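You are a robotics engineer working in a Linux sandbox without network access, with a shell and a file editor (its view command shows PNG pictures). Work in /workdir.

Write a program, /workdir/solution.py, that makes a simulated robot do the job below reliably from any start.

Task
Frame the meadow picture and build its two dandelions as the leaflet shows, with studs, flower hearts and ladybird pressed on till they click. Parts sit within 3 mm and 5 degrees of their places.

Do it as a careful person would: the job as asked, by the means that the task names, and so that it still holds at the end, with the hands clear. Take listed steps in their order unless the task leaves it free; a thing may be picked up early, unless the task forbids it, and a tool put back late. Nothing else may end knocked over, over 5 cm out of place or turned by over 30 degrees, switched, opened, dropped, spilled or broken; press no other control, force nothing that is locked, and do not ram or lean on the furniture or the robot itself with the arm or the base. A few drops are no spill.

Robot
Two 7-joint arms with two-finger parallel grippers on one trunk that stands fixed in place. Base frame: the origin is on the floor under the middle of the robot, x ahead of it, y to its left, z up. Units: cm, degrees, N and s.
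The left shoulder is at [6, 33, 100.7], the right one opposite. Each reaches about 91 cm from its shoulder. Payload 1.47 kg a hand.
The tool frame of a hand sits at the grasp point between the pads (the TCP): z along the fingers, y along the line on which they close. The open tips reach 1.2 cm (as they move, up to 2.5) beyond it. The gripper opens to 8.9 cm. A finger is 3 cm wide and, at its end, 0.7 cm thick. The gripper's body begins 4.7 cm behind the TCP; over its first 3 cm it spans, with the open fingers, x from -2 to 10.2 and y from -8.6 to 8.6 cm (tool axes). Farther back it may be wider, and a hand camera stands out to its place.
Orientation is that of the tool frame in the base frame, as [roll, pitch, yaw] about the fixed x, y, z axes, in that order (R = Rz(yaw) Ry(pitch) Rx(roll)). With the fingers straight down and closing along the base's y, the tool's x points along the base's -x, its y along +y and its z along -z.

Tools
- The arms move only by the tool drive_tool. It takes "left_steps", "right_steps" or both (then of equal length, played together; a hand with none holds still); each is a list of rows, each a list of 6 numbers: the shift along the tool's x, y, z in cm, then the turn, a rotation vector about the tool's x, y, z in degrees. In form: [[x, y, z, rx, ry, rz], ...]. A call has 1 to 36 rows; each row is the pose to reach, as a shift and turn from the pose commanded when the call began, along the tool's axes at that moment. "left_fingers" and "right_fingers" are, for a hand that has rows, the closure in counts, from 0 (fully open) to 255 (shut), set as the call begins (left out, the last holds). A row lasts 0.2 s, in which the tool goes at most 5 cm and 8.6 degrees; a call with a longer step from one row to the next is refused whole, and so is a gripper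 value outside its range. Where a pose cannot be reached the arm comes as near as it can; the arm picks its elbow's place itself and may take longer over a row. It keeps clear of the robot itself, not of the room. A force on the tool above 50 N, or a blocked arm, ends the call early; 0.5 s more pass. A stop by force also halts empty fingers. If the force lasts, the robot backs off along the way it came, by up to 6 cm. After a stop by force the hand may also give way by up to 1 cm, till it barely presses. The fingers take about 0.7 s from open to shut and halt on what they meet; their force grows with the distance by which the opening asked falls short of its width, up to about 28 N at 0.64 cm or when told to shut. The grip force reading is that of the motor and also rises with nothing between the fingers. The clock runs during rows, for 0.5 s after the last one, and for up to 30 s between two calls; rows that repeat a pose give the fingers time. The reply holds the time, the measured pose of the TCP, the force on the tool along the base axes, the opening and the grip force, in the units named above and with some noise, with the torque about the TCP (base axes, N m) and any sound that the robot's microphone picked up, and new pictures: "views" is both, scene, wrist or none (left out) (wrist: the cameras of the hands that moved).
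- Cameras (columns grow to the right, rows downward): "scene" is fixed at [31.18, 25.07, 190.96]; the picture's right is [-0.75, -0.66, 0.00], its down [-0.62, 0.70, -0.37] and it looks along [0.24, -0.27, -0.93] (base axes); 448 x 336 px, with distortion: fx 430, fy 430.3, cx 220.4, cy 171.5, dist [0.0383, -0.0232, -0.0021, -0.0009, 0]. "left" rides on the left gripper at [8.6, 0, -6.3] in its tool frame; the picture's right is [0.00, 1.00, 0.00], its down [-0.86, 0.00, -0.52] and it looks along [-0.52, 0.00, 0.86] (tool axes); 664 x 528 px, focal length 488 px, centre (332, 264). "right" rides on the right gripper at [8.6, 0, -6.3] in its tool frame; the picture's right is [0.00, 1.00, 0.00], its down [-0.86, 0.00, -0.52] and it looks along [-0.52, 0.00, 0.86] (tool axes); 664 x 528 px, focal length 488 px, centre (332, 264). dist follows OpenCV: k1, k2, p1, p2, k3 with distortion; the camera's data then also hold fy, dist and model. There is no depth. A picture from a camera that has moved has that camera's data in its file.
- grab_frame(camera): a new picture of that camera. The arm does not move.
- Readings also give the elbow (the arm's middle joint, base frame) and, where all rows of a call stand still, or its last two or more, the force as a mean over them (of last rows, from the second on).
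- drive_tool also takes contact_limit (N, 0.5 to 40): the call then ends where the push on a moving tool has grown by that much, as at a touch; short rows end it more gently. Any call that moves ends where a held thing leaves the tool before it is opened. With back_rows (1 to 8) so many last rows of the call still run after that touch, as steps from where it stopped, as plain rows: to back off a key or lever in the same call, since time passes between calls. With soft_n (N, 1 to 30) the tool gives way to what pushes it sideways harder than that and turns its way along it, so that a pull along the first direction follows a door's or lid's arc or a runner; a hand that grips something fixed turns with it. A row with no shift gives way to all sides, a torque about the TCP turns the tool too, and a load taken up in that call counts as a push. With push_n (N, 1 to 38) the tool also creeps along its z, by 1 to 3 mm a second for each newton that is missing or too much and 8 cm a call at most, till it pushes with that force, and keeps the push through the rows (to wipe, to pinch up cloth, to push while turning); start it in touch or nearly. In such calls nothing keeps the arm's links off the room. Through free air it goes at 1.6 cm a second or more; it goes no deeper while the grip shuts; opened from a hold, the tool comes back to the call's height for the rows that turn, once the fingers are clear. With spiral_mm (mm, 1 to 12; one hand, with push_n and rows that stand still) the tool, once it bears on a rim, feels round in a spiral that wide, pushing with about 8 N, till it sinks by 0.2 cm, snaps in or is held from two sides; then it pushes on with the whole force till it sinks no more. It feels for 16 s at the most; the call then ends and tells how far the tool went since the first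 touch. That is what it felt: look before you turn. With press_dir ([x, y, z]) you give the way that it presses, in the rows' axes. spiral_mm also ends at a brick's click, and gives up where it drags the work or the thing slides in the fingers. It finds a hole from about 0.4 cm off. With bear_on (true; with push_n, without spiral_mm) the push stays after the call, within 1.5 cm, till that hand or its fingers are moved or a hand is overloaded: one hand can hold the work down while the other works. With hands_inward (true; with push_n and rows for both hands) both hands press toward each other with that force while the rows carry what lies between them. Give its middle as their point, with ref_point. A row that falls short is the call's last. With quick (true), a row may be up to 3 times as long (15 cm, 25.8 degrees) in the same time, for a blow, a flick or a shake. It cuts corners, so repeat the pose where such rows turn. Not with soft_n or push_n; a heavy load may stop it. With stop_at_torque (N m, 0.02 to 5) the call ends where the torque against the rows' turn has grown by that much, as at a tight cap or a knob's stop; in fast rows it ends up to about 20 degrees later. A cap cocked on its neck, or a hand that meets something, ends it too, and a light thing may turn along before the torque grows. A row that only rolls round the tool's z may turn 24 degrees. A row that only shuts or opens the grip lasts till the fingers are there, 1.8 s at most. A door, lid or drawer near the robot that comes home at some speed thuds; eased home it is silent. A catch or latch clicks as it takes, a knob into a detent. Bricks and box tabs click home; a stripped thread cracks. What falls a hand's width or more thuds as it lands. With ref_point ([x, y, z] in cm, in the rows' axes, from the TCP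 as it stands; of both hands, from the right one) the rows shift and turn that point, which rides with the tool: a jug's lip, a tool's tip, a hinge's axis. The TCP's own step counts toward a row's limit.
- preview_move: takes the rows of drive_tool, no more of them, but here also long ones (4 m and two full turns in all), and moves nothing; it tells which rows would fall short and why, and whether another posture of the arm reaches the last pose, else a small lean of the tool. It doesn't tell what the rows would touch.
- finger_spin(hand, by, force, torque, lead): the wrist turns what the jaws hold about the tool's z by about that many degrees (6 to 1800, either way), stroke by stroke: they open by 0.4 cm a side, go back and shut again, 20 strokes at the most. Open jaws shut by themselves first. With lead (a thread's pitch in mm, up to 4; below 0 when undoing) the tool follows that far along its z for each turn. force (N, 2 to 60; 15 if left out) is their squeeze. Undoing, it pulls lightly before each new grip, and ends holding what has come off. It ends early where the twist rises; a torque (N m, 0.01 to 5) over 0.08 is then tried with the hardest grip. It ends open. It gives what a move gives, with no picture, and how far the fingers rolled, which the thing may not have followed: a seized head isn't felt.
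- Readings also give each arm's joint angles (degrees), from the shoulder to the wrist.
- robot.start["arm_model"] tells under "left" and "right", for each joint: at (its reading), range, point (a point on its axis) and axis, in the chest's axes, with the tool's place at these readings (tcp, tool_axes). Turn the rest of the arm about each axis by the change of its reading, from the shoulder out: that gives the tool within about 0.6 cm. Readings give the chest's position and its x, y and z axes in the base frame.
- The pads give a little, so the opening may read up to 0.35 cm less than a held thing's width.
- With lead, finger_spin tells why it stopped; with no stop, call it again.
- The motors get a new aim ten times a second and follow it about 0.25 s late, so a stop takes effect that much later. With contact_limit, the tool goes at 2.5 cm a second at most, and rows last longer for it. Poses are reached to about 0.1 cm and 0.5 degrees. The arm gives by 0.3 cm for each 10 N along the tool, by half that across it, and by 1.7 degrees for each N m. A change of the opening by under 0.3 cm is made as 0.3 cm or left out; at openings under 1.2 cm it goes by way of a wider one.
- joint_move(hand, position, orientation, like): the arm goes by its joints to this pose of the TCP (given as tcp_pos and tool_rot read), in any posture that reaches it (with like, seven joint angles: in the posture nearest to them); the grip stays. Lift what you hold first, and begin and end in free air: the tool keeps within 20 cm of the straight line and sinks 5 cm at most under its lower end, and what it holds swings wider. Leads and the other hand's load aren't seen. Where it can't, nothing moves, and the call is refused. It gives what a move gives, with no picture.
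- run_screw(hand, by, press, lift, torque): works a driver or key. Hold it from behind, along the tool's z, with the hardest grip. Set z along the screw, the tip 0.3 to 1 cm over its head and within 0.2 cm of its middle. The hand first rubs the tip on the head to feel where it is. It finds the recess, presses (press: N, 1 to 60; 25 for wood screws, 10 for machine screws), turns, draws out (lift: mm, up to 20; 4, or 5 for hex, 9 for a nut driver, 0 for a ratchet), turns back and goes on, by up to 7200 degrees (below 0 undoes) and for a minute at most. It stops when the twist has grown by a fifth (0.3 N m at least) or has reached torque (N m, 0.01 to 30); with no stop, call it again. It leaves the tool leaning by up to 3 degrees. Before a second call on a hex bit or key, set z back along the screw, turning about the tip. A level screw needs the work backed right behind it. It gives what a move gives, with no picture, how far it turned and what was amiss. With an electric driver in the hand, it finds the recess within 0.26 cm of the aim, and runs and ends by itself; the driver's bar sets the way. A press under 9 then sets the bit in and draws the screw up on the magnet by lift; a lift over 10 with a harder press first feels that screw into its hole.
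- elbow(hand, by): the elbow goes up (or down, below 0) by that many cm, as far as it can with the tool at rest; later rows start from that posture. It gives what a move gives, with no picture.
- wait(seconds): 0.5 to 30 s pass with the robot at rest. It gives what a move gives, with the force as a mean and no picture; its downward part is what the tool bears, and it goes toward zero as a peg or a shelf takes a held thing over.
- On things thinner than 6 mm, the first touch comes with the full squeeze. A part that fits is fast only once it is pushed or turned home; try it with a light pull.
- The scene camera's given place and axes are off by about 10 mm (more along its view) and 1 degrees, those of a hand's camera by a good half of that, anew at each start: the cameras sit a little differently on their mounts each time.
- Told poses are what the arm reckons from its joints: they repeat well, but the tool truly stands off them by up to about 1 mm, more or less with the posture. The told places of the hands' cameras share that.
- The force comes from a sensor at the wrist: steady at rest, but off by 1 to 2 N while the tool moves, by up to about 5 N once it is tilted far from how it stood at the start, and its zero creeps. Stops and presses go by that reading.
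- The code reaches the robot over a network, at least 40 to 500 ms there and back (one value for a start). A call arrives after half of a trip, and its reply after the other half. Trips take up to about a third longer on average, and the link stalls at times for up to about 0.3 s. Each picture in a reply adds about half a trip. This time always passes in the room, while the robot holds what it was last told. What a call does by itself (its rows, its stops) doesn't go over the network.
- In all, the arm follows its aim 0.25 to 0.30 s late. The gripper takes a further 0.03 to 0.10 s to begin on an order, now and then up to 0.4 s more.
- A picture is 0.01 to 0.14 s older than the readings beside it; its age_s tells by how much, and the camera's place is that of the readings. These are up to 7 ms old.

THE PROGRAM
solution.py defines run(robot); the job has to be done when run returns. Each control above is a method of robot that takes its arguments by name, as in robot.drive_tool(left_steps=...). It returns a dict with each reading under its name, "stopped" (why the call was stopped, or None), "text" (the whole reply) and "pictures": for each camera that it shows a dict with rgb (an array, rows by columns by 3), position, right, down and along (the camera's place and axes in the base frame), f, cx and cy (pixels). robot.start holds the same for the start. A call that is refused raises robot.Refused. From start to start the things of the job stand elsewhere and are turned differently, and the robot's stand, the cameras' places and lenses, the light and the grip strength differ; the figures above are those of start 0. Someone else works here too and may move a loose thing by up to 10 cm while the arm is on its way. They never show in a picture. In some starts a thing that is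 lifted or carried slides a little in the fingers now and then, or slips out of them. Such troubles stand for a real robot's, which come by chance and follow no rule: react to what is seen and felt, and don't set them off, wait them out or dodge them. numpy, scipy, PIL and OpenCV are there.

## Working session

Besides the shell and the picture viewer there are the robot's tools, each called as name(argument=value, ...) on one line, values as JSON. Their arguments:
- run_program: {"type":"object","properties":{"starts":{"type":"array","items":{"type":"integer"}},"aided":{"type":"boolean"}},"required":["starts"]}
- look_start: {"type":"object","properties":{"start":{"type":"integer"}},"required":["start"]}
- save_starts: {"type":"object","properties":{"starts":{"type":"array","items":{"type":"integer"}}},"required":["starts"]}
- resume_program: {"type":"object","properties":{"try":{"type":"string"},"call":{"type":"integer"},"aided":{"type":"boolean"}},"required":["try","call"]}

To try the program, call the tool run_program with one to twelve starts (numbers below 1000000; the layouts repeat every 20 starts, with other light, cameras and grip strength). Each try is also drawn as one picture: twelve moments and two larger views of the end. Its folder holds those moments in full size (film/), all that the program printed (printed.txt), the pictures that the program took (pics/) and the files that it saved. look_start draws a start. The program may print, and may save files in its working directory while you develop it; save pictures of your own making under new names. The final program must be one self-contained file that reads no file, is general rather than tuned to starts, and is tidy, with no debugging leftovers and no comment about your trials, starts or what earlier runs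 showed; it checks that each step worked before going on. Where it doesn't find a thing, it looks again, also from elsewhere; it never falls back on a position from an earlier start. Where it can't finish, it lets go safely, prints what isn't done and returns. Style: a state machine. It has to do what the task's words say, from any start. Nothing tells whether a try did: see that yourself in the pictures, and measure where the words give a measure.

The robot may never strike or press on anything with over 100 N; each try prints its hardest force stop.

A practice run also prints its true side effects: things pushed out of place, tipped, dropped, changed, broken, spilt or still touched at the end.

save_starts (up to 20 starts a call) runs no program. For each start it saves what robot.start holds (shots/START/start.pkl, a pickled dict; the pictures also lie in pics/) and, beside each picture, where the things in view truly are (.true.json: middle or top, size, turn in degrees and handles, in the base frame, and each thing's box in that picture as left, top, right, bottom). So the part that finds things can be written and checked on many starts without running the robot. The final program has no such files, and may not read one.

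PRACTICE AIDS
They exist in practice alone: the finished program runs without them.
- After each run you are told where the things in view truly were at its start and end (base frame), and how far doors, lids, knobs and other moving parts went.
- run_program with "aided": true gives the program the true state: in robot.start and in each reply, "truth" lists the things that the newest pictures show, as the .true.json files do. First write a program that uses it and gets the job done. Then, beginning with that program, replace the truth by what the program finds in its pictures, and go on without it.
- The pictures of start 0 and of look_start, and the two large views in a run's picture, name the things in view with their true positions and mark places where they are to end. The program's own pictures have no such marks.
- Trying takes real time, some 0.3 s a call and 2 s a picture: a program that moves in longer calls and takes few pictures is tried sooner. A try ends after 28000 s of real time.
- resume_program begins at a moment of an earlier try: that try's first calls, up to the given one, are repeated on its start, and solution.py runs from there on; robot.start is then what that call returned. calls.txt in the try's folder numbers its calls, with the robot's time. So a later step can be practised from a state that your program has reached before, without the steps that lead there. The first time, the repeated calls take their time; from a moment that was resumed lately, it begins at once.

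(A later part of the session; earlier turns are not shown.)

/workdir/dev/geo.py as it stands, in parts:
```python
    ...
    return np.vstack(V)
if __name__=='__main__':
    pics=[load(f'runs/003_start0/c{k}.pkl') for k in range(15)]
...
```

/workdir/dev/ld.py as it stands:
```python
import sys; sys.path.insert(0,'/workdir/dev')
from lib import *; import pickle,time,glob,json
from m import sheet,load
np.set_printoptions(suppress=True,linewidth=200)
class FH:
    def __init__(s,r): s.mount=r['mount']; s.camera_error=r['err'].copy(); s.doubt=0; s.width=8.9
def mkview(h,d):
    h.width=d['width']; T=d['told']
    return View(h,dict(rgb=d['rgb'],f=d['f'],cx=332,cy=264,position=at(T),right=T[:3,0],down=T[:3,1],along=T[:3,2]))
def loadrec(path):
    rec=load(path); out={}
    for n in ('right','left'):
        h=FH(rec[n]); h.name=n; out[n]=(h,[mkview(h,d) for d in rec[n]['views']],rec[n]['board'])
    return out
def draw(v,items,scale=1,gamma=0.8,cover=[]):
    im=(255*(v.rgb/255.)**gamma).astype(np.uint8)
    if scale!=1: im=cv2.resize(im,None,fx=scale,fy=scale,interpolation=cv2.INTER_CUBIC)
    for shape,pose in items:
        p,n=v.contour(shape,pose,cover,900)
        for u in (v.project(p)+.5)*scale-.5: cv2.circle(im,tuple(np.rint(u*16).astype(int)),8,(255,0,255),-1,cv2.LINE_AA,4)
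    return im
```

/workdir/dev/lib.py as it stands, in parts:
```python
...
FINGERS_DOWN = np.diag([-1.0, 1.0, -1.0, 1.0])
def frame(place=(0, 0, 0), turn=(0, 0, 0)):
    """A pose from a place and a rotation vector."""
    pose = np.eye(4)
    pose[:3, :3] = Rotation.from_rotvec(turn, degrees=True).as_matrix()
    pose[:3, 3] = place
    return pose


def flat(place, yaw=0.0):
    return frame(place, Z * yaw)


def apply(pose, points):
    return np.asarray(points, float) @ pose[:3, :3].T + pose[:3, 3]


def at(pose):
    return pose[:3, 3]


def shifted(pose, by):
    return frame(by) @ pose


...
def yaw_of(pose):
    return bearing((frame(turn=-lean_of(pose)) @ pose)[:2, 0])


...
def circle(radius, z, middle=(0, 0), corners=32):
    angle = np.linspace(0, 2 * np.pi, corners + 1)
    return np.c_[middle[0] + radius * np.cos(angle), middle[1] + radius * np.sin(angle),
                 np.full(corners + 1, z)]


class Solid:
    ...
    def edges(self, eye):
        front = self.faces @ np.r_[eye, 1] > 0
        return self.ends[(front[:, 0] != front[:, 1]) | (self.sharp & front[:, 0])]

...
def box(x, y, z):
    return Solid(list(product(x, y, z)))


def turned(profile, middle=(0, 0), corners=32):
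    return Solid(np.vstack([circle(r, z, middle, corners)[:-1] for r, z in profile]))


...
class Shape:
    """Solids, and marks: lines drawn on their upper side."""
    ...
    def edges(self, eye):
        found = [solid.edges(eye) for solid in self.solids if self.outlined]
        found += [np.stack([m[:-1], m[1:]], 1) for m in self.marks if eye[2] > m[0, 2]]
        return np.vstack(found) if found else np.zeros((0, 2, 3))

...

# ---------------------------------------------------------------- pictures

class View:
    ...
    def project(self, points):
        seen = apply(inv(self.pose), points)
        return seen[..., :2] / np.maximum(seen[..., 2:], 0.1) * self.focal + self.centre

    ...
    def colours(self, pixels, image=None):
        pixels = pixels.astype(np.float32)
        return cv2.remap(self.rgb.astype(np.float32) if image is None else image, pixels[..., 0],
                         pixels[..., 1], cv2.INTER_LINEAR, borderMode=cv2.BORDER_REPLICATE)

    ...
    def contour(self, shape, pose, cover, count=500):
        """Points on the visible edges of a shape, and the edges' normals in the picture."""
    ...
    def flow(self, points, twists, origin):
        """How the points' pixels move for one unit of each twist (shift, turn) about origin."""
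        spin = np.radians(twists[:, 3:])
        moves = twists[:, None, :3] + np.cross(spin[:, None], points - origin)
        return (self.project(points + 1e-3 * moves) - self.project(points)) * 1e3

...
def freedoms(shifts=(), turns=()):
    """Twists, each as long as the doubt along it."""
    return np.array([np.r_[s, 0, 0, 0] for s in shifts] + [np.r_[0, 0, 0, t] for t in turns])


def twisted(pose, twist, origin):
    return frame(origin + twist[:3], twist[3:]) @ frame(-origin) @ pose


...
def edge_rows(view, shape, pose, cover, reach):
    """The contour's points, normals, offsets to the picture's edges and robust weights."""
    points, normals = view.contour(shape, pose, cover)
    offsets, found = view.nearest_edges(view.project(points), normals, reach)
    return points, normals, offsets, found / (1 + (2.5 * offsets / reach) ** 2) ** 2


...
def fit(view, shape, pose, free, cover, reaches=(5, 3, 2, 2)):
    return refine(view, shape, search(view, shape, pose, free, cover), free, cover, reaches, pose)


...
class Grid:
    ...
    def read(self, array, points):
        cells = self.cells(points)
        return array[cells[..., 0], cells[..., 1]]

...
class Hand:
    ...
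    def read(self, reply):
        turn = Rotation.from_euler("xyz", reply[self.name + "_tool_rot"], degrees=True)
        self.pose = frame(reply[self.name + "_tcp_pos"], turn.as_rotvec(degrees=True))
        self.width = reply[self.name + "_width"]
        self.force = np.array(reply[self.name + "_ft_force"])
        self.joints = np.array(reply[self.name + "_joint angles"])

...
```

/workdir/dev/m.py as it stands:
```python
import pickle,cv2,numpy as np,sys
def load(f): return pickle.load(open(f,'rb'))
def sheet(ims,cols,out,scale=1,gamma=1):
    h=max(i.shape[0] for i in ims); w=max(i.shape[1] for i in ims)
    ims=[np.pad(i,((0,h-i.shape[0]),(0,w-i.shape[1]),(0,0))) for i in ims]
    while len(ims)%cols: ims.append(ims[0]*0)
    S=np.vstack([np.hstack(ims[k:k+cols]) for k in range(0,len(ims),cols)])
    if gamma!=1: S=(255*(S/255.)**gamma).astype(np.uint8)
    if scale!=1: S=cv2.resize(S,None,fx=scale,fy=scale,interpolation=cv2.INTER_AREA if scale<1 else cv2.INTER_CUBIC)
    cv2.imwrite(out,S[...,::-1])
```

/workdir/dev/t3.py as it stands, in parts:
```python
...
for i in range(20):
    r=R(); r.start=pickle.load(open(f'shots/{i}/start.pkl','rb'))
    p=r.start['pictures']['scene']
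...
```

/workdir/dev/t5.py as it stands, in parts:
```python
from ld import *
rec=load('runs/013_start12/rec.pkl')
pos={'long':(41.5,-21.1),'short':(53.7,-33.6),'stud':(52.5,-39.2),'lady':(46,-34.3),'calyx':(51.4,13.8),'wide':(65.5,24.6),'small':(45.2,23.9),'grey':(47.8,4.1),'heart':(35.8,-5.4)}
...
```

View /workdir/v/s1.png

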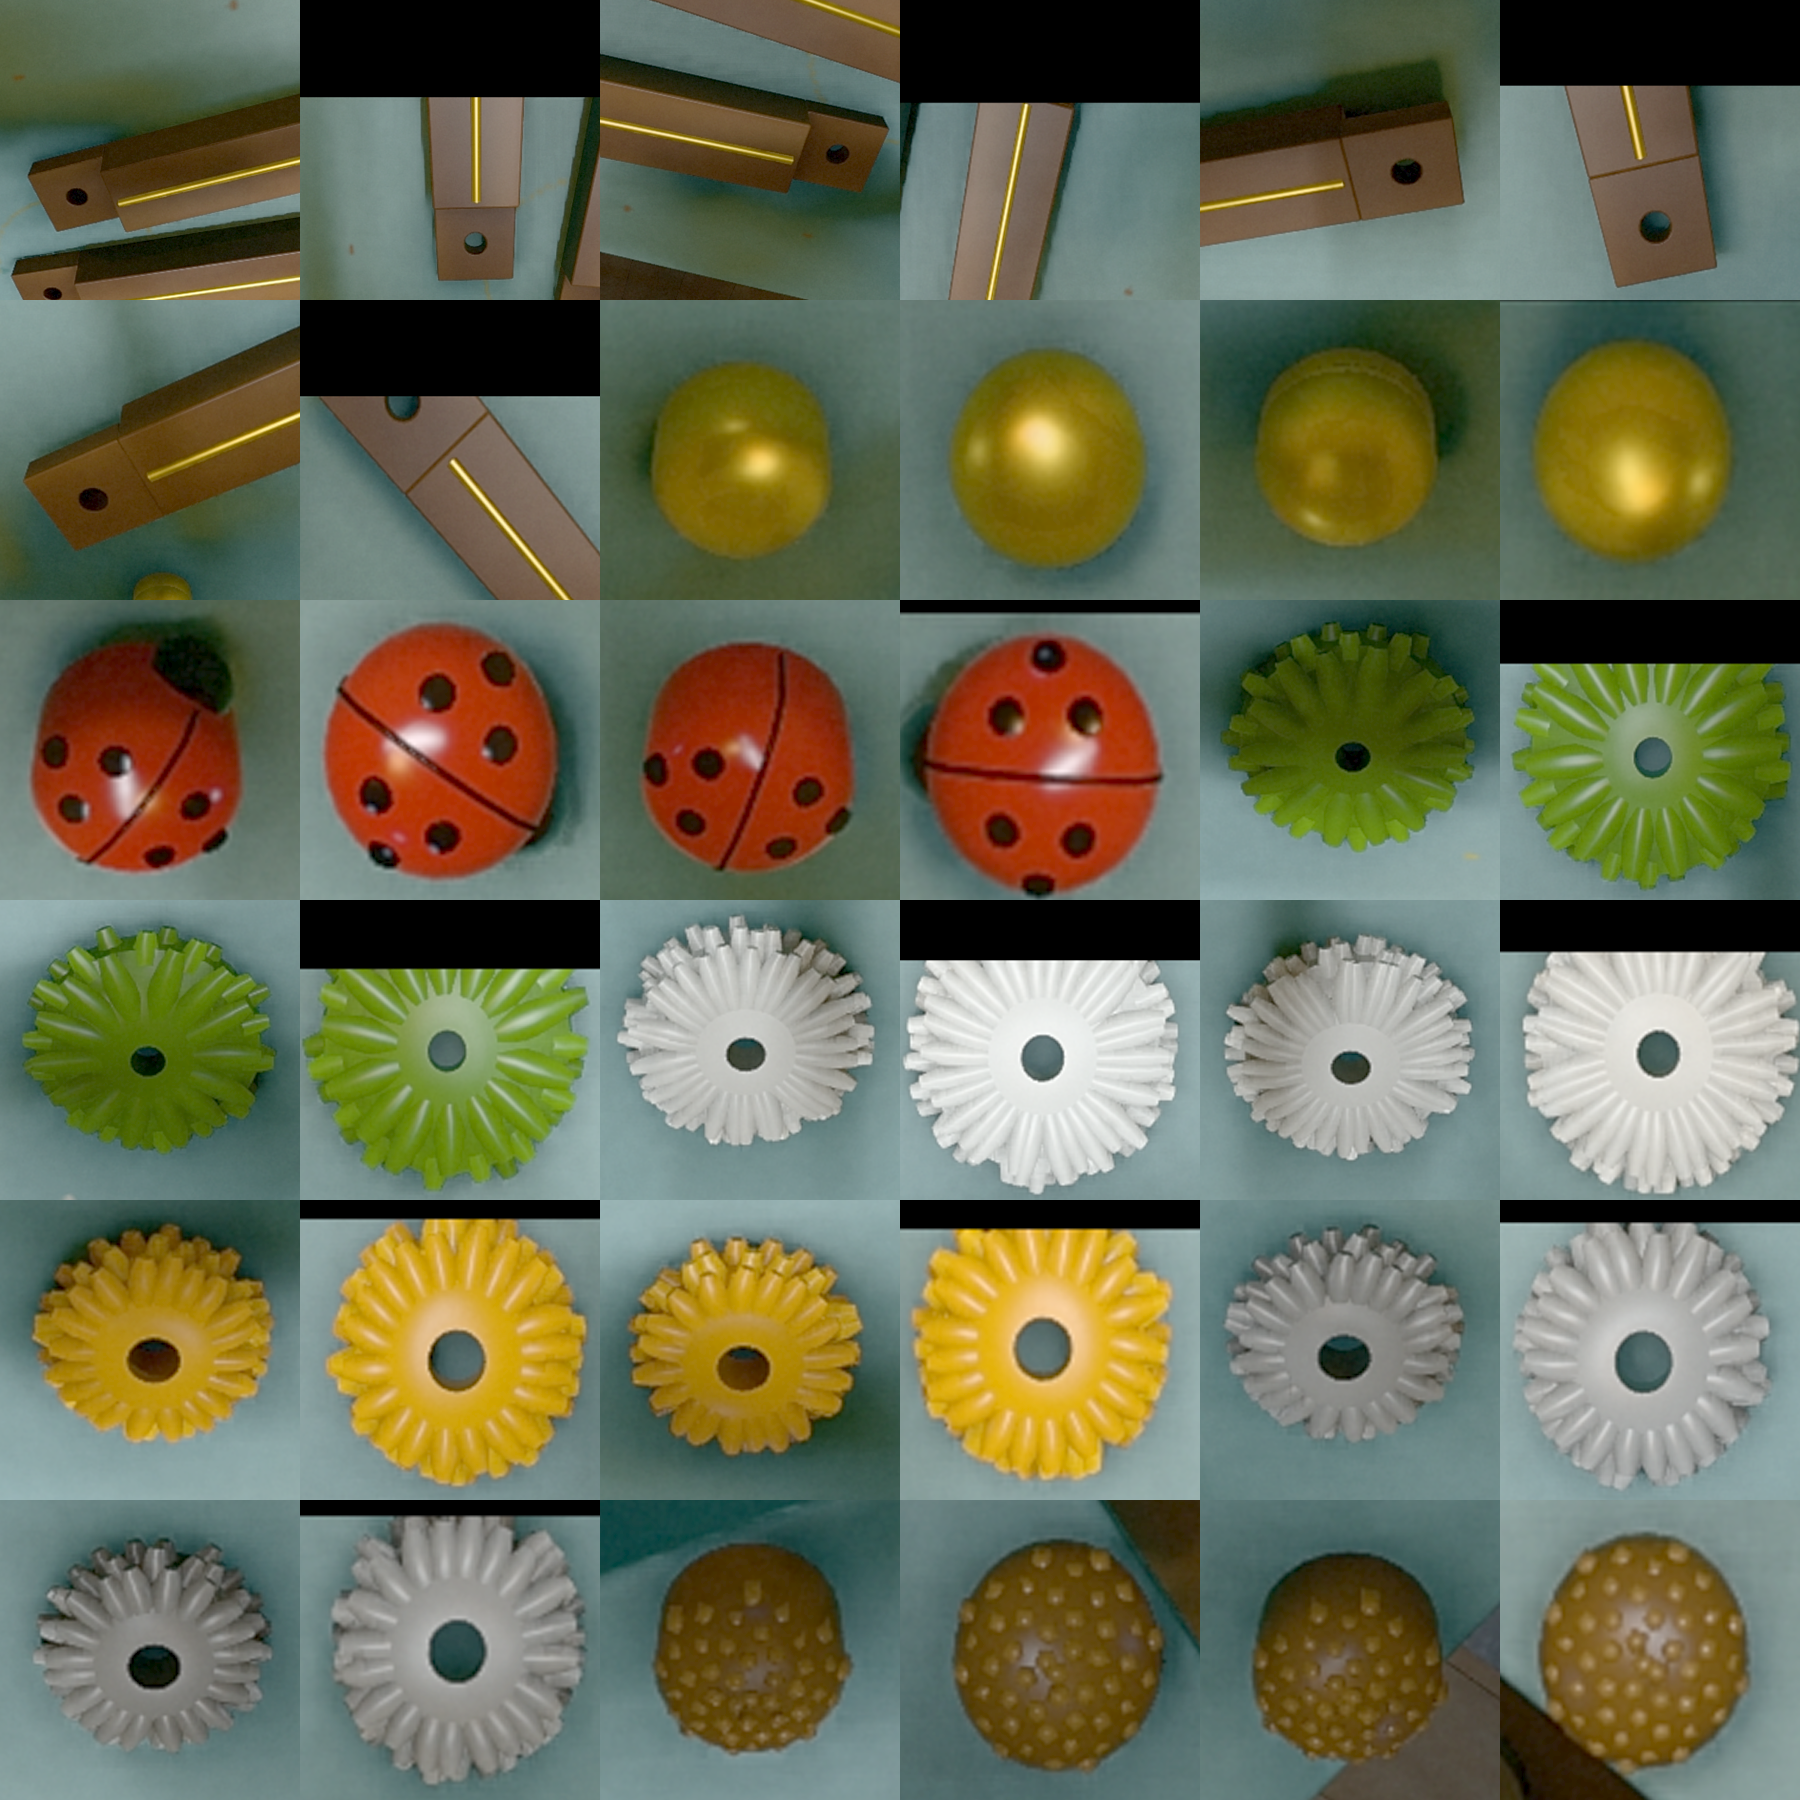

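```bash
cd /workdir; cat > dev/fitgeo.py <<'E'
from ld import *
def verts(sh): return np.vstack([s.points for s in sh.solids]+list(sh.marks))
def bundle(fn,g0,items,sig=0.3,its=(6,4,3,2,2,1.5),viewsig=(0.03,0.03,0.015),fit_f=False,verbose=True):
    """items: list of (views, pose, free)"""
    keys=list(g0); x=np.array([g0[k] for k in keys],float); K=len(keys)
    poses=[it[1] for it in items]; D=[[np.zeros(3) for v in it[0]] for it in items]
    for reach in its:
        g=dict(zip(keys,x)); sh=fn(g); vs=verts(sh)
        dvs=[(verts(fn({**g,k:g[k]+1e-3}))-vs)/1e-3 for k in keys]
        n_un=K+sum(len(it[2])+3*len(it[0]) for it in items); A=np.zeros((n_un,n_un)); b=np.zeros(n_un)
        A[range(K),range(K)]+=1/sig**2; b[:K]+=(np.array([g0[k] for k in keys])-x)/sig**2
        o=K; res=[]
        for (V,_,free),P,Ds in zip(items,poses,D):
            o0=o; o+=len(free); A[range(o0,o),range(o0,o)]+=1
            for v,d in zip(V,Ds):
                Pv=shifted(P,d); pts,nr,off,w=edge_rows(v,sh,Pv,[],reach)
                A[range(o,o+3),range(o,o+3)]+=1/np.array(viewsig)**2; b[o:o+3]-=d/np.array(viewsig)**2
                if len(pts)>5:
                    ends=sh.edges(apply(inv(Pv),at(v.pose))); loc=apply(inv(Pv),pts)
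                    e=ends[:,1]-ends[:,0]; t=np.clip(np.einsum('pek,ek->pe',loc[:,None]-ends[:,0],e)/(e*e).sum(1),0,1)
                    i=norm(ends[:,0]+t[...,None]*e-loc[:,None],axis=2).argmin(1); t=t[np.arange(len(i)),i][:,None]
                    idx=norm(ends[i][:,:,None]-vs,axis=3).argmin(2)
                    J=np.zeros((n_un,len(pts)))
                    for k,dv in enumerate(dvs):
                        mv=(dv[idx[:,0]]*(1-t)+dv[idx[:,1]]*t)@Pv[:3,:3].T
                        J[k]=((v.project(pts+1e-3*mv)-v.project(pts))*nr).sum(1)*1e3
                    J[o0:o0+len(free)]=(v.flow(pts,free,at(P))*nr).sum(2); J[o:o+3]=(v.flow(pts,freedoms(np.eye(3)),at(P))*nr).sum(2)
                    A+=J*w@J.T; b+=J@(w*off); res.append(np.average(np.abs(off),weights=w+1e-9))
                o+=3
        s=np.linalg.solve(A,b); x+=s[:K]; o=K
        for j,(V,_,free) in enumerate(items):
            poses[j]=twisted(poses[j],s[o:o+len(free)]@free,at(poses[j])); o+=len(free)
            for d in D[j]: d+=s[o:o+3]; o+=3
    g=dict(zip(keys,x))
    if verbose: print({k:round(float(v),3) for k,v in g.items()},np.round(res,2),[ (at(p).round(2),round(yaw_of(p),1)) for p in poses]); print(np.round(D[0],3).tolist())
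    return g,poses,D
def crop(v,sh,P,r,size=300,c=None,gamma=0.6):
    c=at(P)+Z*.7 if c is None else c
    u=v.project(c); s=488/norm(at(v.pose)-c)*r; k=size/2/s
    M=np.array([[k,0,size/2-u[0]*k],[0,k,size/2-u[1]*k]]); im=cv2.warpAffine(v.rgb,M,(size,size),flags=cv2.INTER_CUBIC); im=(255*(im/255.)**gamma).astype(np.uint8)
    if sh is not None:
        for q in v.project(v.contour(sh,P,[],900)[0]): cv2.circle(im,tuple(np.rint((M@np.r_[q,1])*16).astype(int)),8,(255,0,255),-1,cv2.LINE_AA,4)
    return im
def cap(g):
    a=np.radians(np.arange(0,90,11.25)); r=g['r']
    return Shape([turned([(r-g['c'],0),(r,g['c'])]+[(r*np.cos(t)-0.001,g['h1']+(g['H']-g['h1'])*np.sin(t)) for t in a]+[(0.02,g['H'])])])
def ring(g): return Shape([],[circle(g['r'],g['z'])],False)
def longrail(g):
    w=g['w']
    return Shape([box((-g['L'],g['L']),(-w,w),(0,g['t'])),box((-g['B'],g['B']),(-w,w),(0,g['H']))],[circle(g['r'],g['t'],(s*g['p'],0)) for s in (1,-1)]+[np.array([[-g['B']+.3,s*g['gl'],g['gz']],[g['B']-.3,s*g['gl'],g['gz']]]) for s in (1,-1)])
def shortrail(g):
    w=g['w']
    return Shape([box((-g['L'],g['L']),(-w,w),(g['t'],g['H'])),box((-g['B'],g['B']),(-w,w),(0,g['H']))],[circle(g['r'],g['H'],(s*g['p'],0)) for s in (1,-1)]+[np.array([[-g['B']+.3,s*g['gl'],g['gz']],[g['B']-.3,s*g['gl'],g['gz']]]) for s in (1,-1)])
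def board(g):
    pg=lambda m,z0,z1: turned([(g['r'],z0),(g['r'],z1-g['ch']),(g['rt'],z1)],m,16)
    return Shape([box((-g['bx'],g['bx']),(-g['by'],g['by']),(0,g['h1'])),box((-g['px'],g['px']),(-g['py'],g['py']),(g['h1'],g['h2'])),pg((g['lx'],g['ly']),g['h2'],g['hl']),pg((g['ax'],g['ay']),g['h2'],g['ha']),pg((g['ex'],g['ey']),g['h2'],g['ha'])]+[pg((a*g['cx'],b*g['cy']),g['h1'],g['hc']) for a in (1,-1) for b in (1,-1)])
if __name__=='__main__':
    rec=load('runs/013_start12/rec.pkl'); C={}
    for n in rec:
        h=FH(rec[n]); C[n]=[mkview(h,d) for d in rec[n]['views']]
        for k,L in rec[n]['close'].items(): C[k]=[mkview(h,d) for d in L]
    XY=freedoms([X,Y]); XYT=freedoms([X,Y],[Z*3]); ims=[]
    for k,fn,g0,P,free,r in (('stud',cap,dict(r=.95,c=.05,h1=.7,H=1.4),flat((52.5,-39.2,74.02)),XY,1.5),('heart',cap,dict(r=1,c=.05,h1=.8,H=1.5),flat((35.8,-5.4,74.02)),XY,1.5),('lady',cap,dict(r=1.1,c=.05,h1=.8,H=1.6),flat((46,-34.3,74.02)),XY,1.6),
        ('calyx',ring,dict(r=.375,z=.9),flat((51.4,13.8,74.02)),XY,1),('wide',ring,dict(r=.375,z=.9),flat((65.5,24.6,74.02)),XY,1),('grey',ring,dict(r=.375,z=.9),flat((47.8,4.1,74.02)),XY,1),
        ('long',longrail,dict(w=1.3,L=13,B=10.4,t=.9,H=1.8,r=.375,p=11.7,gl=.1,gz=1.85),flat((41.5,-12.1,74.02),-85),XYT,5),('short',shortrail,dict(w=1.3,L=10,B=7.4,t=.9,H=1.8,r=.375,p=8.7,gl=.1,gz=1.85),flat((60.7,-32.2,74.02),11),XYT,5)):
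        print(k); V=C[k]+(C['right'] if r==5 else [])
        g,(P,),D=bundle(fn,g0,[(V,P,free)])
        ims+=[crop(v,fn(g),shifted(P,d),r,c=apply(P,[9 if k=='long' else -7,0,1]) if r==5 else None) for v,d in list(zip(V,D[0]))[:3]]
    sheet(ims,6,'v/s1.png')
    G0=dict(bx=10,by=13,h1=1.2,px=7.2,py=10.2,h2=1.7,cx=8.7,cy=11.7,hc=3.87,r=.3,rt=.18,ch=.15,ax=2.2,ay=5.2,ha=5.3,ex=3,ey=-3,lx=-3.6,ly=-7,hl=2.57)
    bundle(board,G0,[(C['right']+C['stud']+C['lady']+C['short']+C['long'],rec['right']['board'],XYT),(C['left']+C['grey']+C['calyx'],rec['left']['board'],XYT)],its=(3,2,2,1.5))
E
cd dev && ln -sfn ../runs runs && ln -sfn ../v v && ln -sfn ../shots shots; cd ..; python3 dev/fitgeo.py
```

```text
stud
{'r': 0.949, 'c': 0.084, 'h1': 0.875, 'H': 1.452} [0.29 0.11 0.15 0.12] [(array([ 52.53, -39.21,  74.02]), np.float64(0.0))]
[[-0.053, 0.005, -0.006], [-0.084, -0.067, 0.005], [-0.005, 0.046, 0.001], [0.142, 0.017, 0.0]]
heart
{'r': 0.996, 'c': 0.115, 'h1': 1.078, 'H': 1.406} [0.14 0.12 0.16 0.15] [(array([35.77, -5.35, 74.02]), np.float64(0.0))]
[[-0.012, -0.033, -0.0], [0.006, 0.028, 0.003], [0.019, 0.009, -0.002], [-0.013, -0.004, 0.0]]
lady
{'r': 1.095, 'c': 0.13, 'h1': 1.119, 'H': 1.389} [0.35 0.2  0.18 0.17] [(array([ 46.01, -34.33,  74.02]), np.float64(0.0))]
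[[-0.013, -0.032, -0.005], [-0.016, 0.118, 0.008], [-0.03, 0.0, -0.003], [0.059, -0.086, 0.001]]
calyx
{'r': 0.366, 'z': 0.931} [0.08 0.08 0.07 0.05] [(array([51.36, 13.86, 74.02]), np.float64(0.0))]
[[-0.004, -0.019, -0.002], [0.007, 0.023, 0.002], [0.005, 0.01, -0.001], [-0.007, -0.014, 0.001]]
wide
{'r': 0.361, 'z': 0.958} [0.07 0.07 0.06 0.04] [(array([65.45, 24.74, 74.02]), np.float64(0.0))]
[[-0.019, 0.007, -0.001], [-0.007, 0.0, 0.001], [0.018, 0.006, 0.0], [0.009, -0.012, 0.0]]
grey
{'r': 0.364, 'z': 0.902} [0.05 0.07 0.05 0.05] [(array([47.77,  4.2 , 74.02]), np.float64(0.0))]
[[-0.009, 0.003, 0.0], [-0.004, 0.022, 0.001], [0.003, -0.009, -0.002], [0.01, -0.015, 0.0]]
long
{'w': 1.283, 'L': 13.064, 'B': 10.331, 't': 0.824, 'H': 1.766, 'r': 0.373, 'p': 11.761, 'gl': 0.053, 'gz': 1.811} [0.28 0.15 0.15 0.38 0.25 0.22 0.27 0.29] [(array([ 41.51, -12.13,  74.02]), np.float64(-84.8))]
[[0.035, -0.087, 0.017], [-0.05, -0.037, 0.001], [-0.118, 0.03, 0.021], [0.111, 0.037, 0.01], [0.053, 0.001, 0.0], [0.017, 0.023, -0.006], [0.004, 0.003, -0.006], [-0.052, 0.03, 0.006]]
short
{'w': 1.3, 'L': 10.06, 'B': 7.386, 't': 0.851, 'H': 1.737, 'r': 0.373, 'p': 8.76, 'gl': 0.057, 'gz': 1.746} [0.42 0.19 0.24 0.2  0.2  0.22 0.18 0.21] [(array([ 60.75, -32.14,  74.02]), np.float64(11.1))]
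[[-0.021, 0.053, 0.018], [-0.002, 0.044, 0.004], [-0.048, -0.124, 0.012], [0.05, -0.082, 0.018], [-0.012, 0.013, -0.008], [-0.014, 0.064, -0.022], [0.002, -0.023, 0.003], [0.044, 0.054, -0.004]]
{'bx': 9.965, 'by': 12.962, 'h1': 1.219, 'px': 7.173, 'py': 10.176, 'h2': 1.726, 'cx': 8.692, 'cy': 11.688, 'hc': 3.85, 'r': 0.291, 'rt': 0.204, 'ch': 0.123, 'ax': 2.191, 'ay': 5.172, 'ha': 5.256, 'ex': 2.994, 'ey': -3.017, 'lx': -3.597, 'ly': -6.998, 'hl': 2.525} [0.13 0.19 0.13 0.12 0.18 0.17 0.09 0.15 0.21 0.27 0.14 0.25 0.28 0.24 0.12 0.1  0.1  0.12 0.17 0.2  0.22 0.18] [(array([ 61.71, -13.46,  74.04]), np.float64(0.2)), (array([ 61.62, -13.38,  74.03]), np.float64(-0.0))]
[[0.01, 0.009, -0.003], [0.019, 0.037, -0.012], [0.009, 0.027, 0.007], [0.015, -0.01, 0.005], [0.0, 0.0, 0.0], [0.0, 0.0, 0.0], [0.0, 0.0, 0.0], [0.038, -0.007, 0.003], [0.021, 0.028, 0.011], [0.0, 0.0, 0.0], [0.0, 0.0, 0.0], [-0.033, 0.003, -0.003], [0.032, 0.007, 0.003], [-0.003, 0.026, 0.003], [0.001, -0.038, 0.0], [0.008, -0.031, -0.001], [0.001, -0.003, 0.001], [-0.087, -0.047, -0.008], [0.0, 0.0, 0.0], [-0.031, -0.001, -0.004]]
```

View /workdir/v/s1.png

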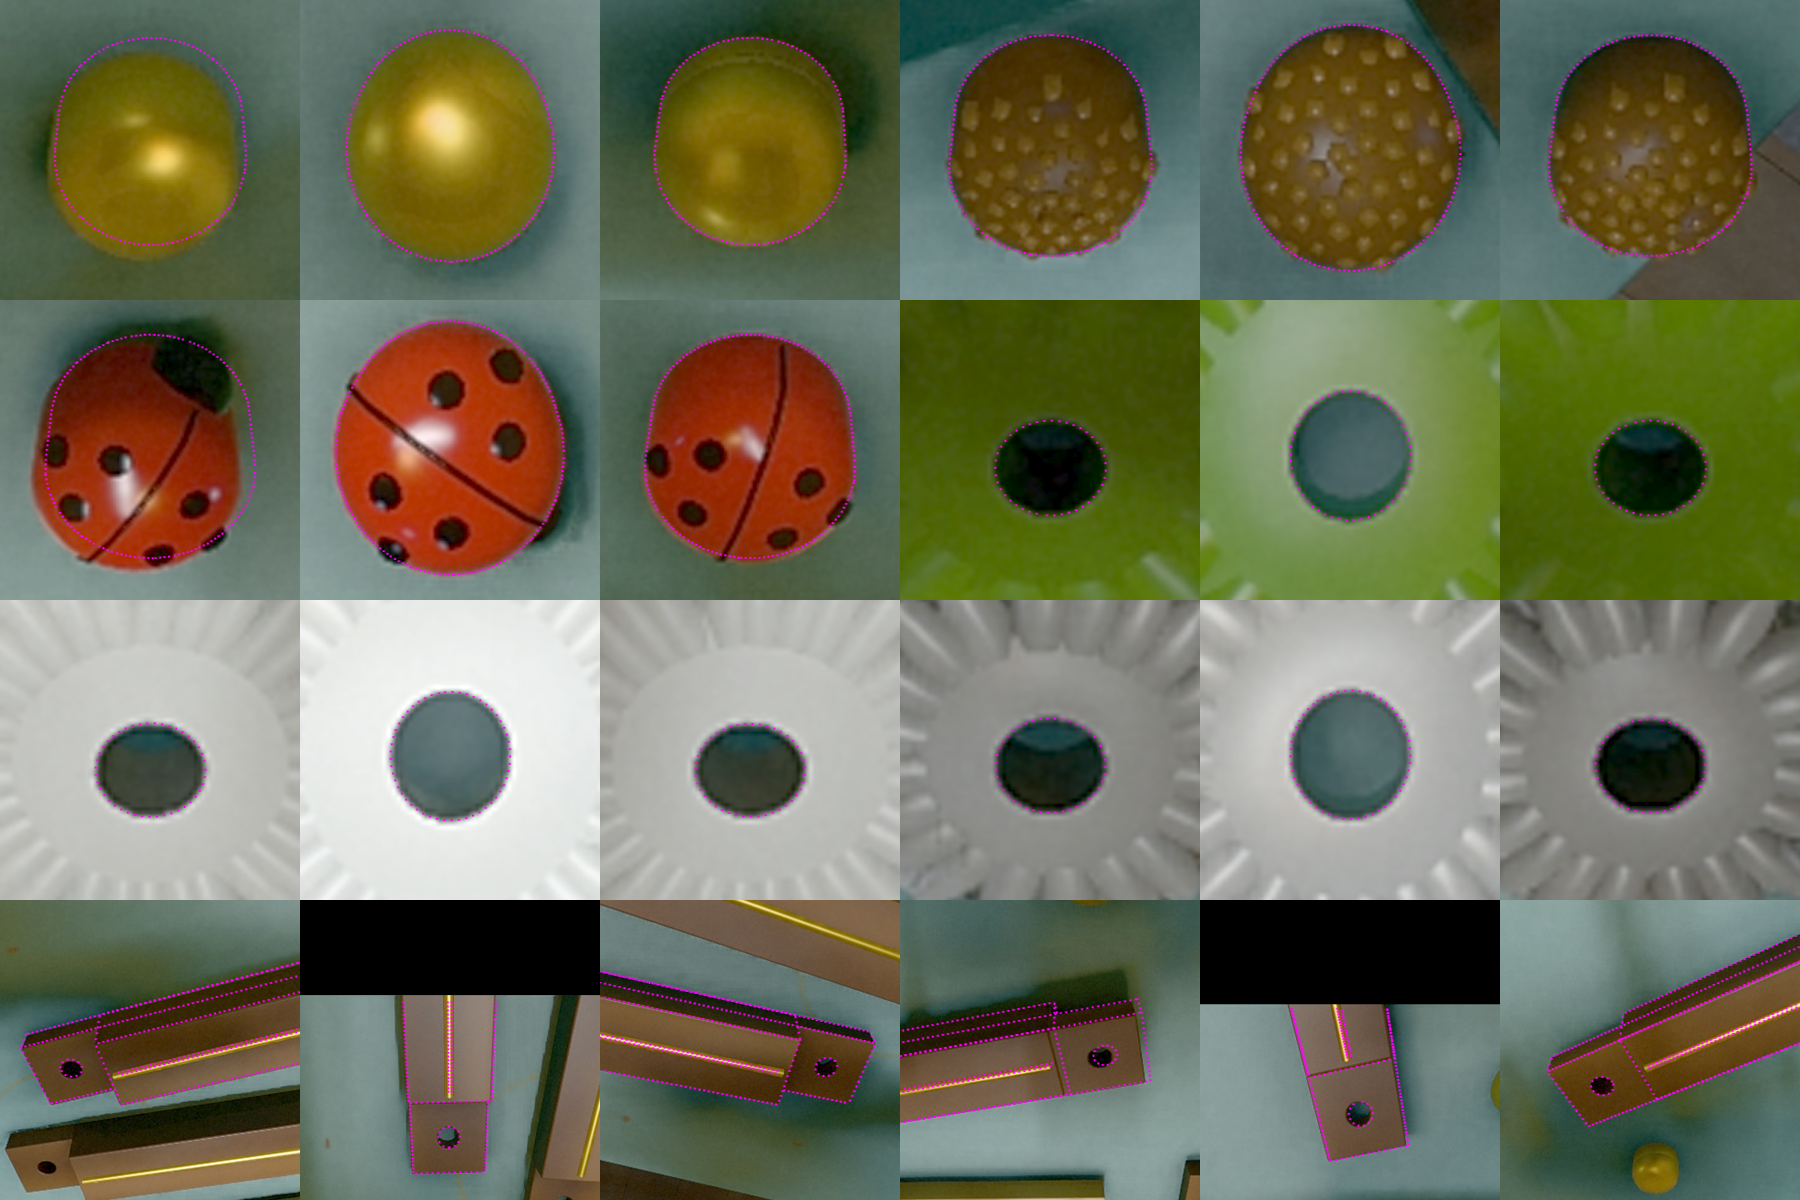

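```bash
cd /workdir; cat > dev/t6.py <<'E'
from fitgeo import *
from scipy.optimize import least_squares
rec=load('runs/013_start12/rec.pkl'); C={}; HH={}
for n in rec:
    h=HH[n]=FH(rec[n]); C[n]=[mkview(h,d) for d in rec[n]['views']]
    for k,L in rec[n]['close'].items(): C[k]=[mkview(h,d) for d in L]
XY=freedoms([X*.2,Y*.2]); XYT=freedoms([X,Y],[Z*3])
for k,g,P in (('stud',dict(r=.95,c=.1,h1=.95,H=1.4),flat((52.5,-39.2,74.02))),('lady',dict(r=1.1,c=.1,h1=1.1,H=1.5),flat((46,-34.3,74.02)))):
    for v in C[k]:
        p,s=fit(v,cap(g),P,XY,[]); d=at(p)-at(P); print(k,round(yaw_of(v.tool@FINGERS_DOWN)),d.round(3),(v.tool[:3,:3].T@d).round(3),round(s,2))
h=HH['right']
h.camera_error=inv(h.mount)@frame((0.0,0.08,0))@h.mount@h.camera_error
ims=[]
for k,fn,g0,P,free,r in (('stud',cap,dict(r=.95,c=.1,h1=.95,H=1.4),flat((52.5,-39.2,74.02)),XY,1.5),('lady',cap,dict(r=1.1,c=.1,h1=1.1,H=1.5),flat((46,-34.3,74.02)),XY,1.6)):
    items=[([v],fit(v,fn(g0),P,XY,[])[0],XY) for v in C[k]]
    g,Ps,D=bundle(fn,g0,items,its=(3,2,2,1.5))
    ims+=[crop(v,fn(g),shifted(P,d[0]),r) for v,P,d in zip(C[k],Ps,D)]
sheet(ims,4,'v/s1.png')
E
python3 dev/t6.py
```

```text
stud -38 [ 0.047 -0.15   0.   ] [-0.129 -0.091 -0.   ] 1.0
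stud -113 [-0.055 -0.072  0.   ] [-0.088 -0.023 -0.   ] 1.0
stud 172 [0.032 0.037 0.   ] [ 0.026 -0.041  0.   ] 1.0
stud 83 [0.171 0.002 0.   ] [-0.024 -0.17   0.001] 1.0
lady 88 [0.14  0.059 0.   ] [-0.063 -0.138 -0.   ] 0.89
lady 178 [-0.016  0.09   0.   ] [-0.019 -0.089  0.   ] 0.94
lady -107 [-0.027 -0.051  0.   ] [-0.056 -0.011 -0.   ] 0.94
lady -32 [ 0.071 -0.124  0.   ] [-0.126 -0.068 -0.   ] 0.99
{'r': 0.95, 'c': 0.075, 'h1': 0.846, 'H': 1.474} [0.13 0.12 0.15 0.11] [(array([ 52.61, -39.3 ,  74.02]), np.float64(0.0)), (array([ 52.51, -39.31,  74.02]), np.float64(0.0)), (array([ 52.5 , -39.24,  74.02]), np.float64(0.0)), (array([ 52.59, -39.18,  74.02]), np.float64(0.0))]
[[-0.0, 0.0, -0.003]]
{'r': 1.093, 'c': 0.021, 'h1': 1.095, 'H': 1.428} [0.16 0.2  0.17 0.19] [(array([ 46.06, -34.21,  74.02]), np.float64(0.0)), (array([ 45.98, -34.29,  74.02]), np.float64(0.0)), (array([ 46.04, -34.41,  74.02]), np.float64(0.0)), (array([ 46.12, -34.36,  74.02]), np.float64(0.0))]
[[0.0, -0.0, 0.001]]
```

View /workdir/v/s1.png

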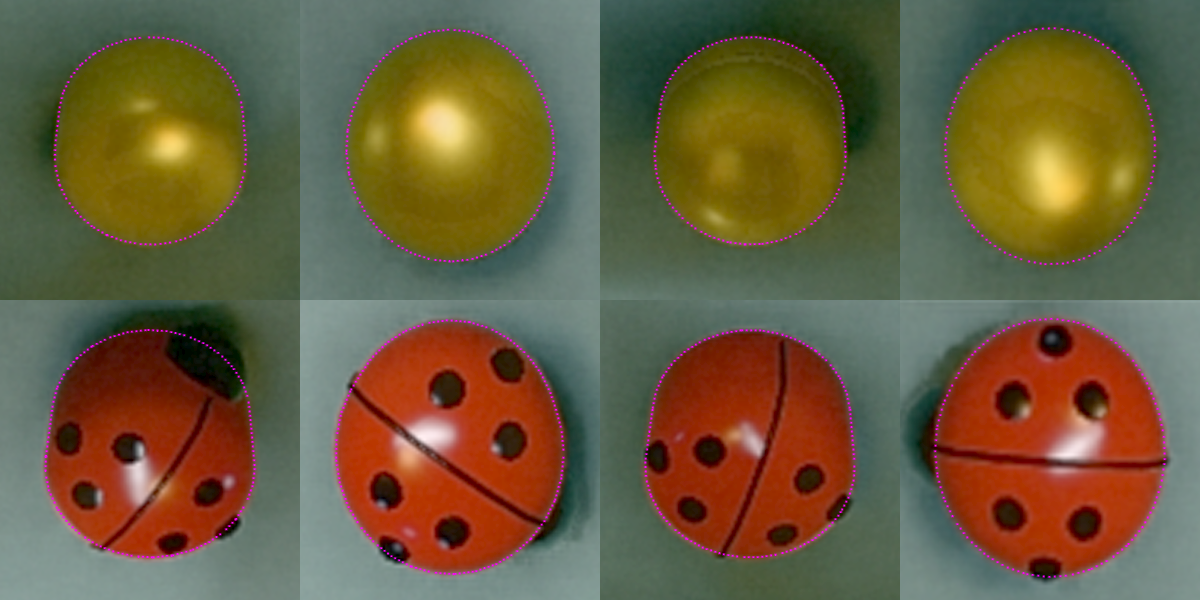

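```bash
cd /workdir; cat >> dev/t6.py <<'E'
obs=[[(68,138),(128,147),(86,195),(208,192),(174,242)],[(146,88),(207,65),(209,141),(85,191),(151,231),(93,249)],[(56,156),(110,151),(92,209),(208,178),(181,235),(240,209)],[(113,100),(192,100),(155,40),(109,214),(184,223),(145,269)]]
U=[]
for v,P,o in zip(C['lady'],Ps,obs):
    c=at(P)+Z*.7; u=v.project(c); s=488/norm(at(v.pose)-c)*1.6; k=150/s
    U.append((np.array(o)-150)/k+u)
def spots(x): return np.array([(a,s*b,z) for a,b,z in x[1:].reshape(3,3) for s in (1,-1)])
def res(x):
    out=[]
    for v,P,u in zip(C['lady'],Ps,U):
        q=v.project(apply(flat(at(P),x[0]),spots(x))); d=u[:,None]-q; out.append(d[np.arange(len(u)),norm(d,axis=2).argmin(1)].ravel())
    return np.concatenate(out)
r=least_squares(res,[-126,.35,.45,1.45,-.35,.45,1.45,0,.9,1.3]); print(r.x.round(3),np.abs(r.fun).mean())
# unwrap
ims=[]
for v,P in zip(C['lady'],Ps):
    az,s=np.meshgrid(np.radians(np.arange(-180,180,.6)),np.linspace(0,1,200))
    t=np.clip(s*2,0,1)*np.pi/2; rr=1.1*np.sin(t); z=np.where(s<.5,1.02+.5*np.cos(t),1.02*(2-2*s))
    pts=apply(flat(at(P),r.x[0]),np.dstack([rr*np.cos(az),rr*np.sin(az),z]))
    ims.append(v.colours(v.project(pts)).astype(np.uint8))
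sheet(ims,2,'v/s1.png',1,.6)
E
python3 dev/t6.py | tail -1
```

```text
[-125.414    0.357    0.484    1.545   -0.365    0.528    1.531   -0.005    0.986    1.335] 0.19997818919569996
```

View /workdir/v/s1.png

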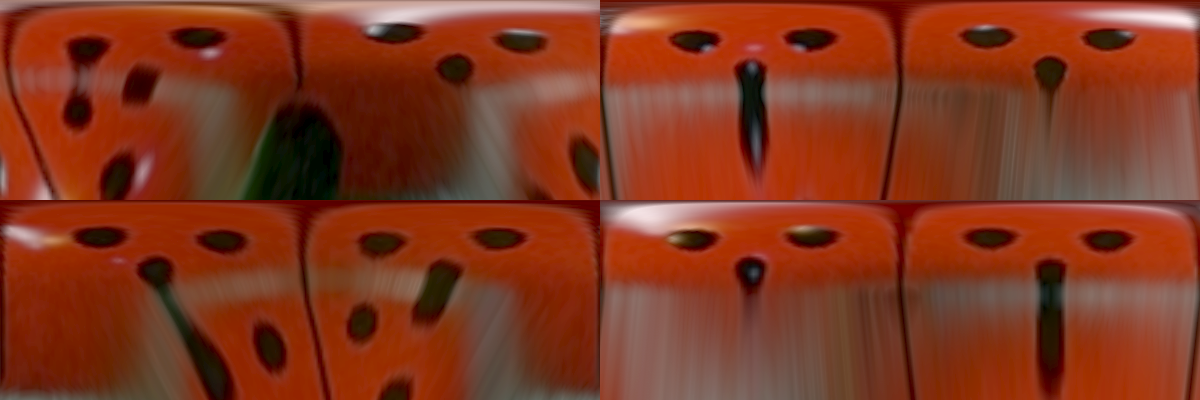

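```bash
cd /workdir; cat > dev/t7.py <<'E'
from ld import *
import matplotlib; matplotlib.use('Agg'); import matplotlib.pyplot as plt
rows=[];tabs=[]
for i in range(20):
    s=load(f'shots/{i}/start.pkl')
    for n in ('left','right'):
        im=np.asarray(s['pictures'][n]['rgb'],np.float32); T=json.load(open(f'shots/{i}/pics/000_{n}.true.json'))['things']
        L=np.log(cv2.GaussianBlur(im,None,1)+8); teal=(L[...,1]-L[...,0]>0.08)&(L[...,2]-L[...,0]>0.0)&(im[...,1]>40)
        tab=np.median(L[teal],0); tabs.append(np.exp(tab)-8)
        h=type('H',(),dict(width=8.9,mount=np.eye(4),camera_error=np.eye(4),doubt=0))()
        for t in T:
            if not any(k in t['name'] for k in ('rail','stud','calyx','ring','heart','lady')): continue
            x0,y0,x1,y1=t['box']
            if min(x0,y0)<2 or x1>660 or y1>330 and not 200<x0<x1<460 or y1>520: continue
            cx,cy=(x0+x1)//2,(y0+y1)//2; r=min(x1-x0,y1-y0)*0.33
            if 'rail' in t['name']: r=10
            yy,xx=np.indices(im.shape[:2]); d=np.hypot(xx-cx,yy-cy)
            c=np.median(L[d<r],0); loc=np.median(L[teal&(d<r*3+50)],0); f=c-loc
            rows.append((t['name'],f[0]-f[1],f[2]-f[1],f[1],np.exp(c)-8))
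print(np.round(tabs[::3]))
fig,ax=plt.subplots(1,2,figsize=(17,8)); mk={'long':'s','shor':'s','corn':'o','caly':'*','wide':'P','smal':'X','flow':'^','lady':'D'}
for n,a,b,l,c in rows:
    for A,y in zip(ax,(b,l)): A.scatter(a,y,c=[np.clip(c/255*1.1,0,1)],marker=mk[n[:4]],edgecolors='k',s=70)
for A in ax: A.grid()
plt.tight_layout(); plt.savefig('v/s1.png',dpi=90)
E
python3 dev/t7.py
```

```text
Traceback (most recent call last):
  File "/workdir/dev/t7.py", line 2, in <module>
    import matplotlib; matplotlib.use('Agg'); import matplotlib.pyplot as plt
    ^^^^^^^^^^^^^^^^^
ModuleNotFoundError: No module named 'matplotlib'
```

View /workdir/v/s1.png

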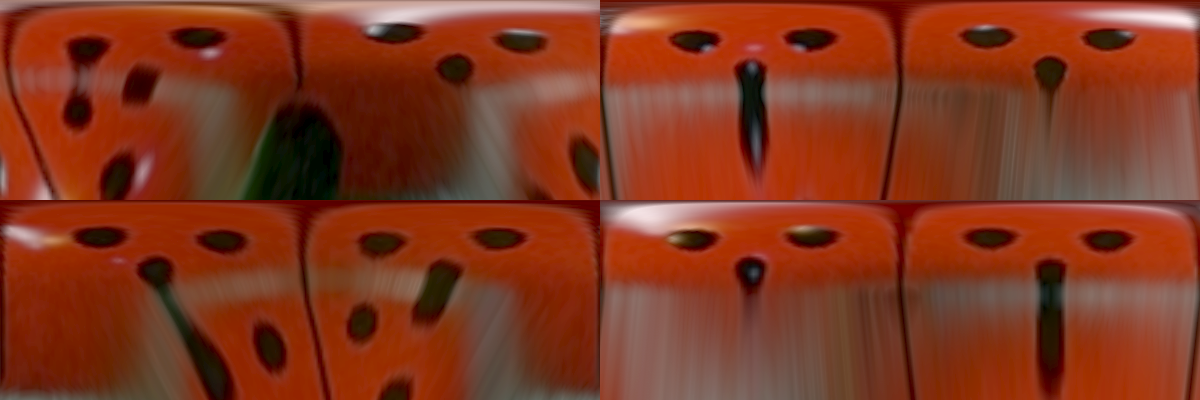

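```bash
cd /workdir; python3 - <<'E'
s=open('dev/t7.py').read()
s=s.replace("import matplotlib; matplotlib.use('Agg'); import matplotlib.pyplot as plt\n","")
s=s[:s.index('fig,ax')]+'''scatter([(n[0] if n[0]!='c' else n[1],a,b,l,c) for n,a,b,l,c in rows])
'''
open('dev/t7.py','w').write(s)
open('dev/ld.py','a').write('''
def scatter(rows,out='v/s1.png'):
    im=np.full((900,1800,3),230,np.uint8)
    f=[lambda a,b,l:(int(100+(a+.2)*380),int(150-b*280)),lambda a,b,l:(int(1000+(a+.2)*380),int(350-l*330))]
    for k in (0,1):
        for a in np.arange(-.25,1.9,.25): p=f[k](a,0,0); cv2.line(im,(p[0],0),(p[0],900),(190,190,190)); cv2.putText(im,'%.2f'%a,(p[0],890),0,.4,(0,0,0))
        for y in np.arange(-2.5,1.1,.25): p=f[k](-.4,y,y); cv2.line(im,(k*900,p[1]),(k*900+900,p[1]),(190,190,190)); cv2.putText(im,'%.2f'%y,(k*900,p[1]),0,.4,(0,0,0))
        for n,a,b,l,c in rows:
            p=f[k](a,b,l); cv2.circle(im,p,7,tuple(int(x) for x in c),-1); cv2.putText(im,n,(p[0]-4,p[1]+4),0,.4,(0,0,0) if sum(c)>250 else (255,255,255))
    cv2.imwrite(out,im[...,::-1])
''')
E
python3 dev/t7.py
```

```text
Traceback (most recent call last):
  File "/workdir/dev/t7.py", line 12, in <module>
    x0,y0,x1,y1=t['box']
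                ~^^^^^^^
KeyError: 'box'
```

View /workdir/v/s1.png

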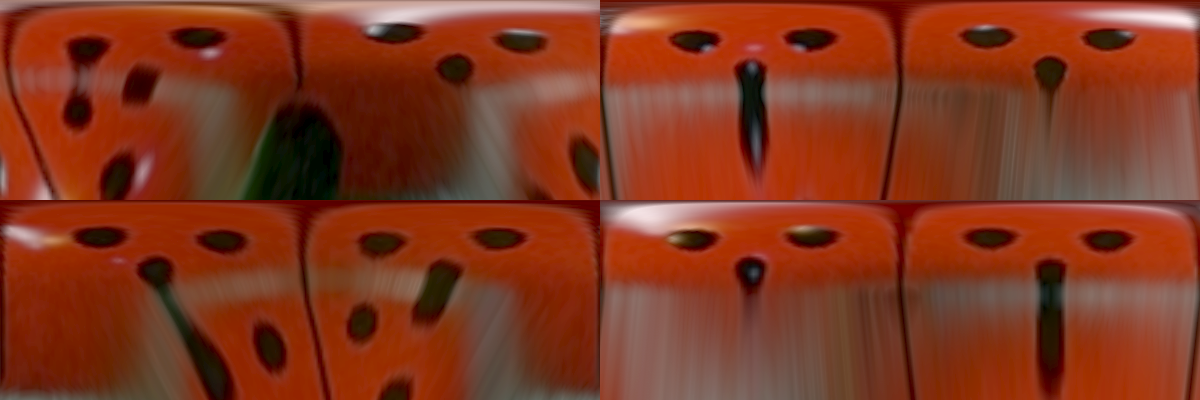

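```bash
cd /workdir; sed -i "s/            x0,y0,x1,y1=t\['box'\]/            if 'box' not in t: continue\n            x0,y0,x1,y1=t['box']/" dev/t7.py; python3 dev/t7.py
```

```text
[[110. 124. 112.]
 [ 77.  93.  81.]
 [142. 171. 161.]
 [189. 213. 218.]
 [104. 121. 116.]
 [ 75.  90.  82.]
 [116. 133. 121.]
 [ 72.  86.  75.]
 [125. 158. 155.]
 [ 83. 102.  99.]
 [121. 139. 126.]
 [ 66.  80.  77.]
 [ 67.  80.  71.]
 [ 94. 107.  95.]]
numpy/_core/fromnumeric.py:3860: RuntimeWarning: Mean of empty slice.
  return _methods._mean(a, axis=axis, dtype=dtype,
numpy/_core/_methods.py:136: RuntimeWarning: invalid value encountered in divide
  ret = um.true_divide(
Traceback (most recent call last):
  File "/workdir/dev/t7.py", line 21, in <module>
    scatter([(n[0] if n[0]!='c' else n[1],a,b,l,c) for n,a,b,l,c in rows])
    ~~~~~~~^^^^^^^^^^^^^^^^^^^^^^^^^^^^^^^^^^^^^^^^^^^^^^^^^^^^^^^^^^^^^^^
  File "/workdir/dev/ld.py", line 30, in scatter
    p=f[k](a,b,l); cv2.circle(im,p,7,tuple(int(x) for x in c),-1); cv2.putText(im,n,(p[0]-4,p[1]+4),0,.4,(0,0,0) if sum(c)>250 else (255,255,255))
  File "/workdir/dev/ld.py", line 25, in <lambda>
    f=[lambda a,b,l:(int(100+(a+.2)*380),int(150-b*280)),lambda a,b,l:(int(1000+(a+.2)*380),int(350-l*330))]
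                     ~~~^^^^^^^^^^^^^^^^
ValueError: cannot convert float NaN to integer
```

```bash
cd /workdir; sed -i "s/for n,a,b,l,c in rows\])/for n,a,b,l,c in rows if np.isfinite(a)])/" dev/t7.py; python3 dev/t7.py 2>/dev/null >/dev/null; ls -l v/s1.png
```

```text
-rw-r--r-- 1 agent agent 129967 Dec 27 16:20 v/s1.png
```

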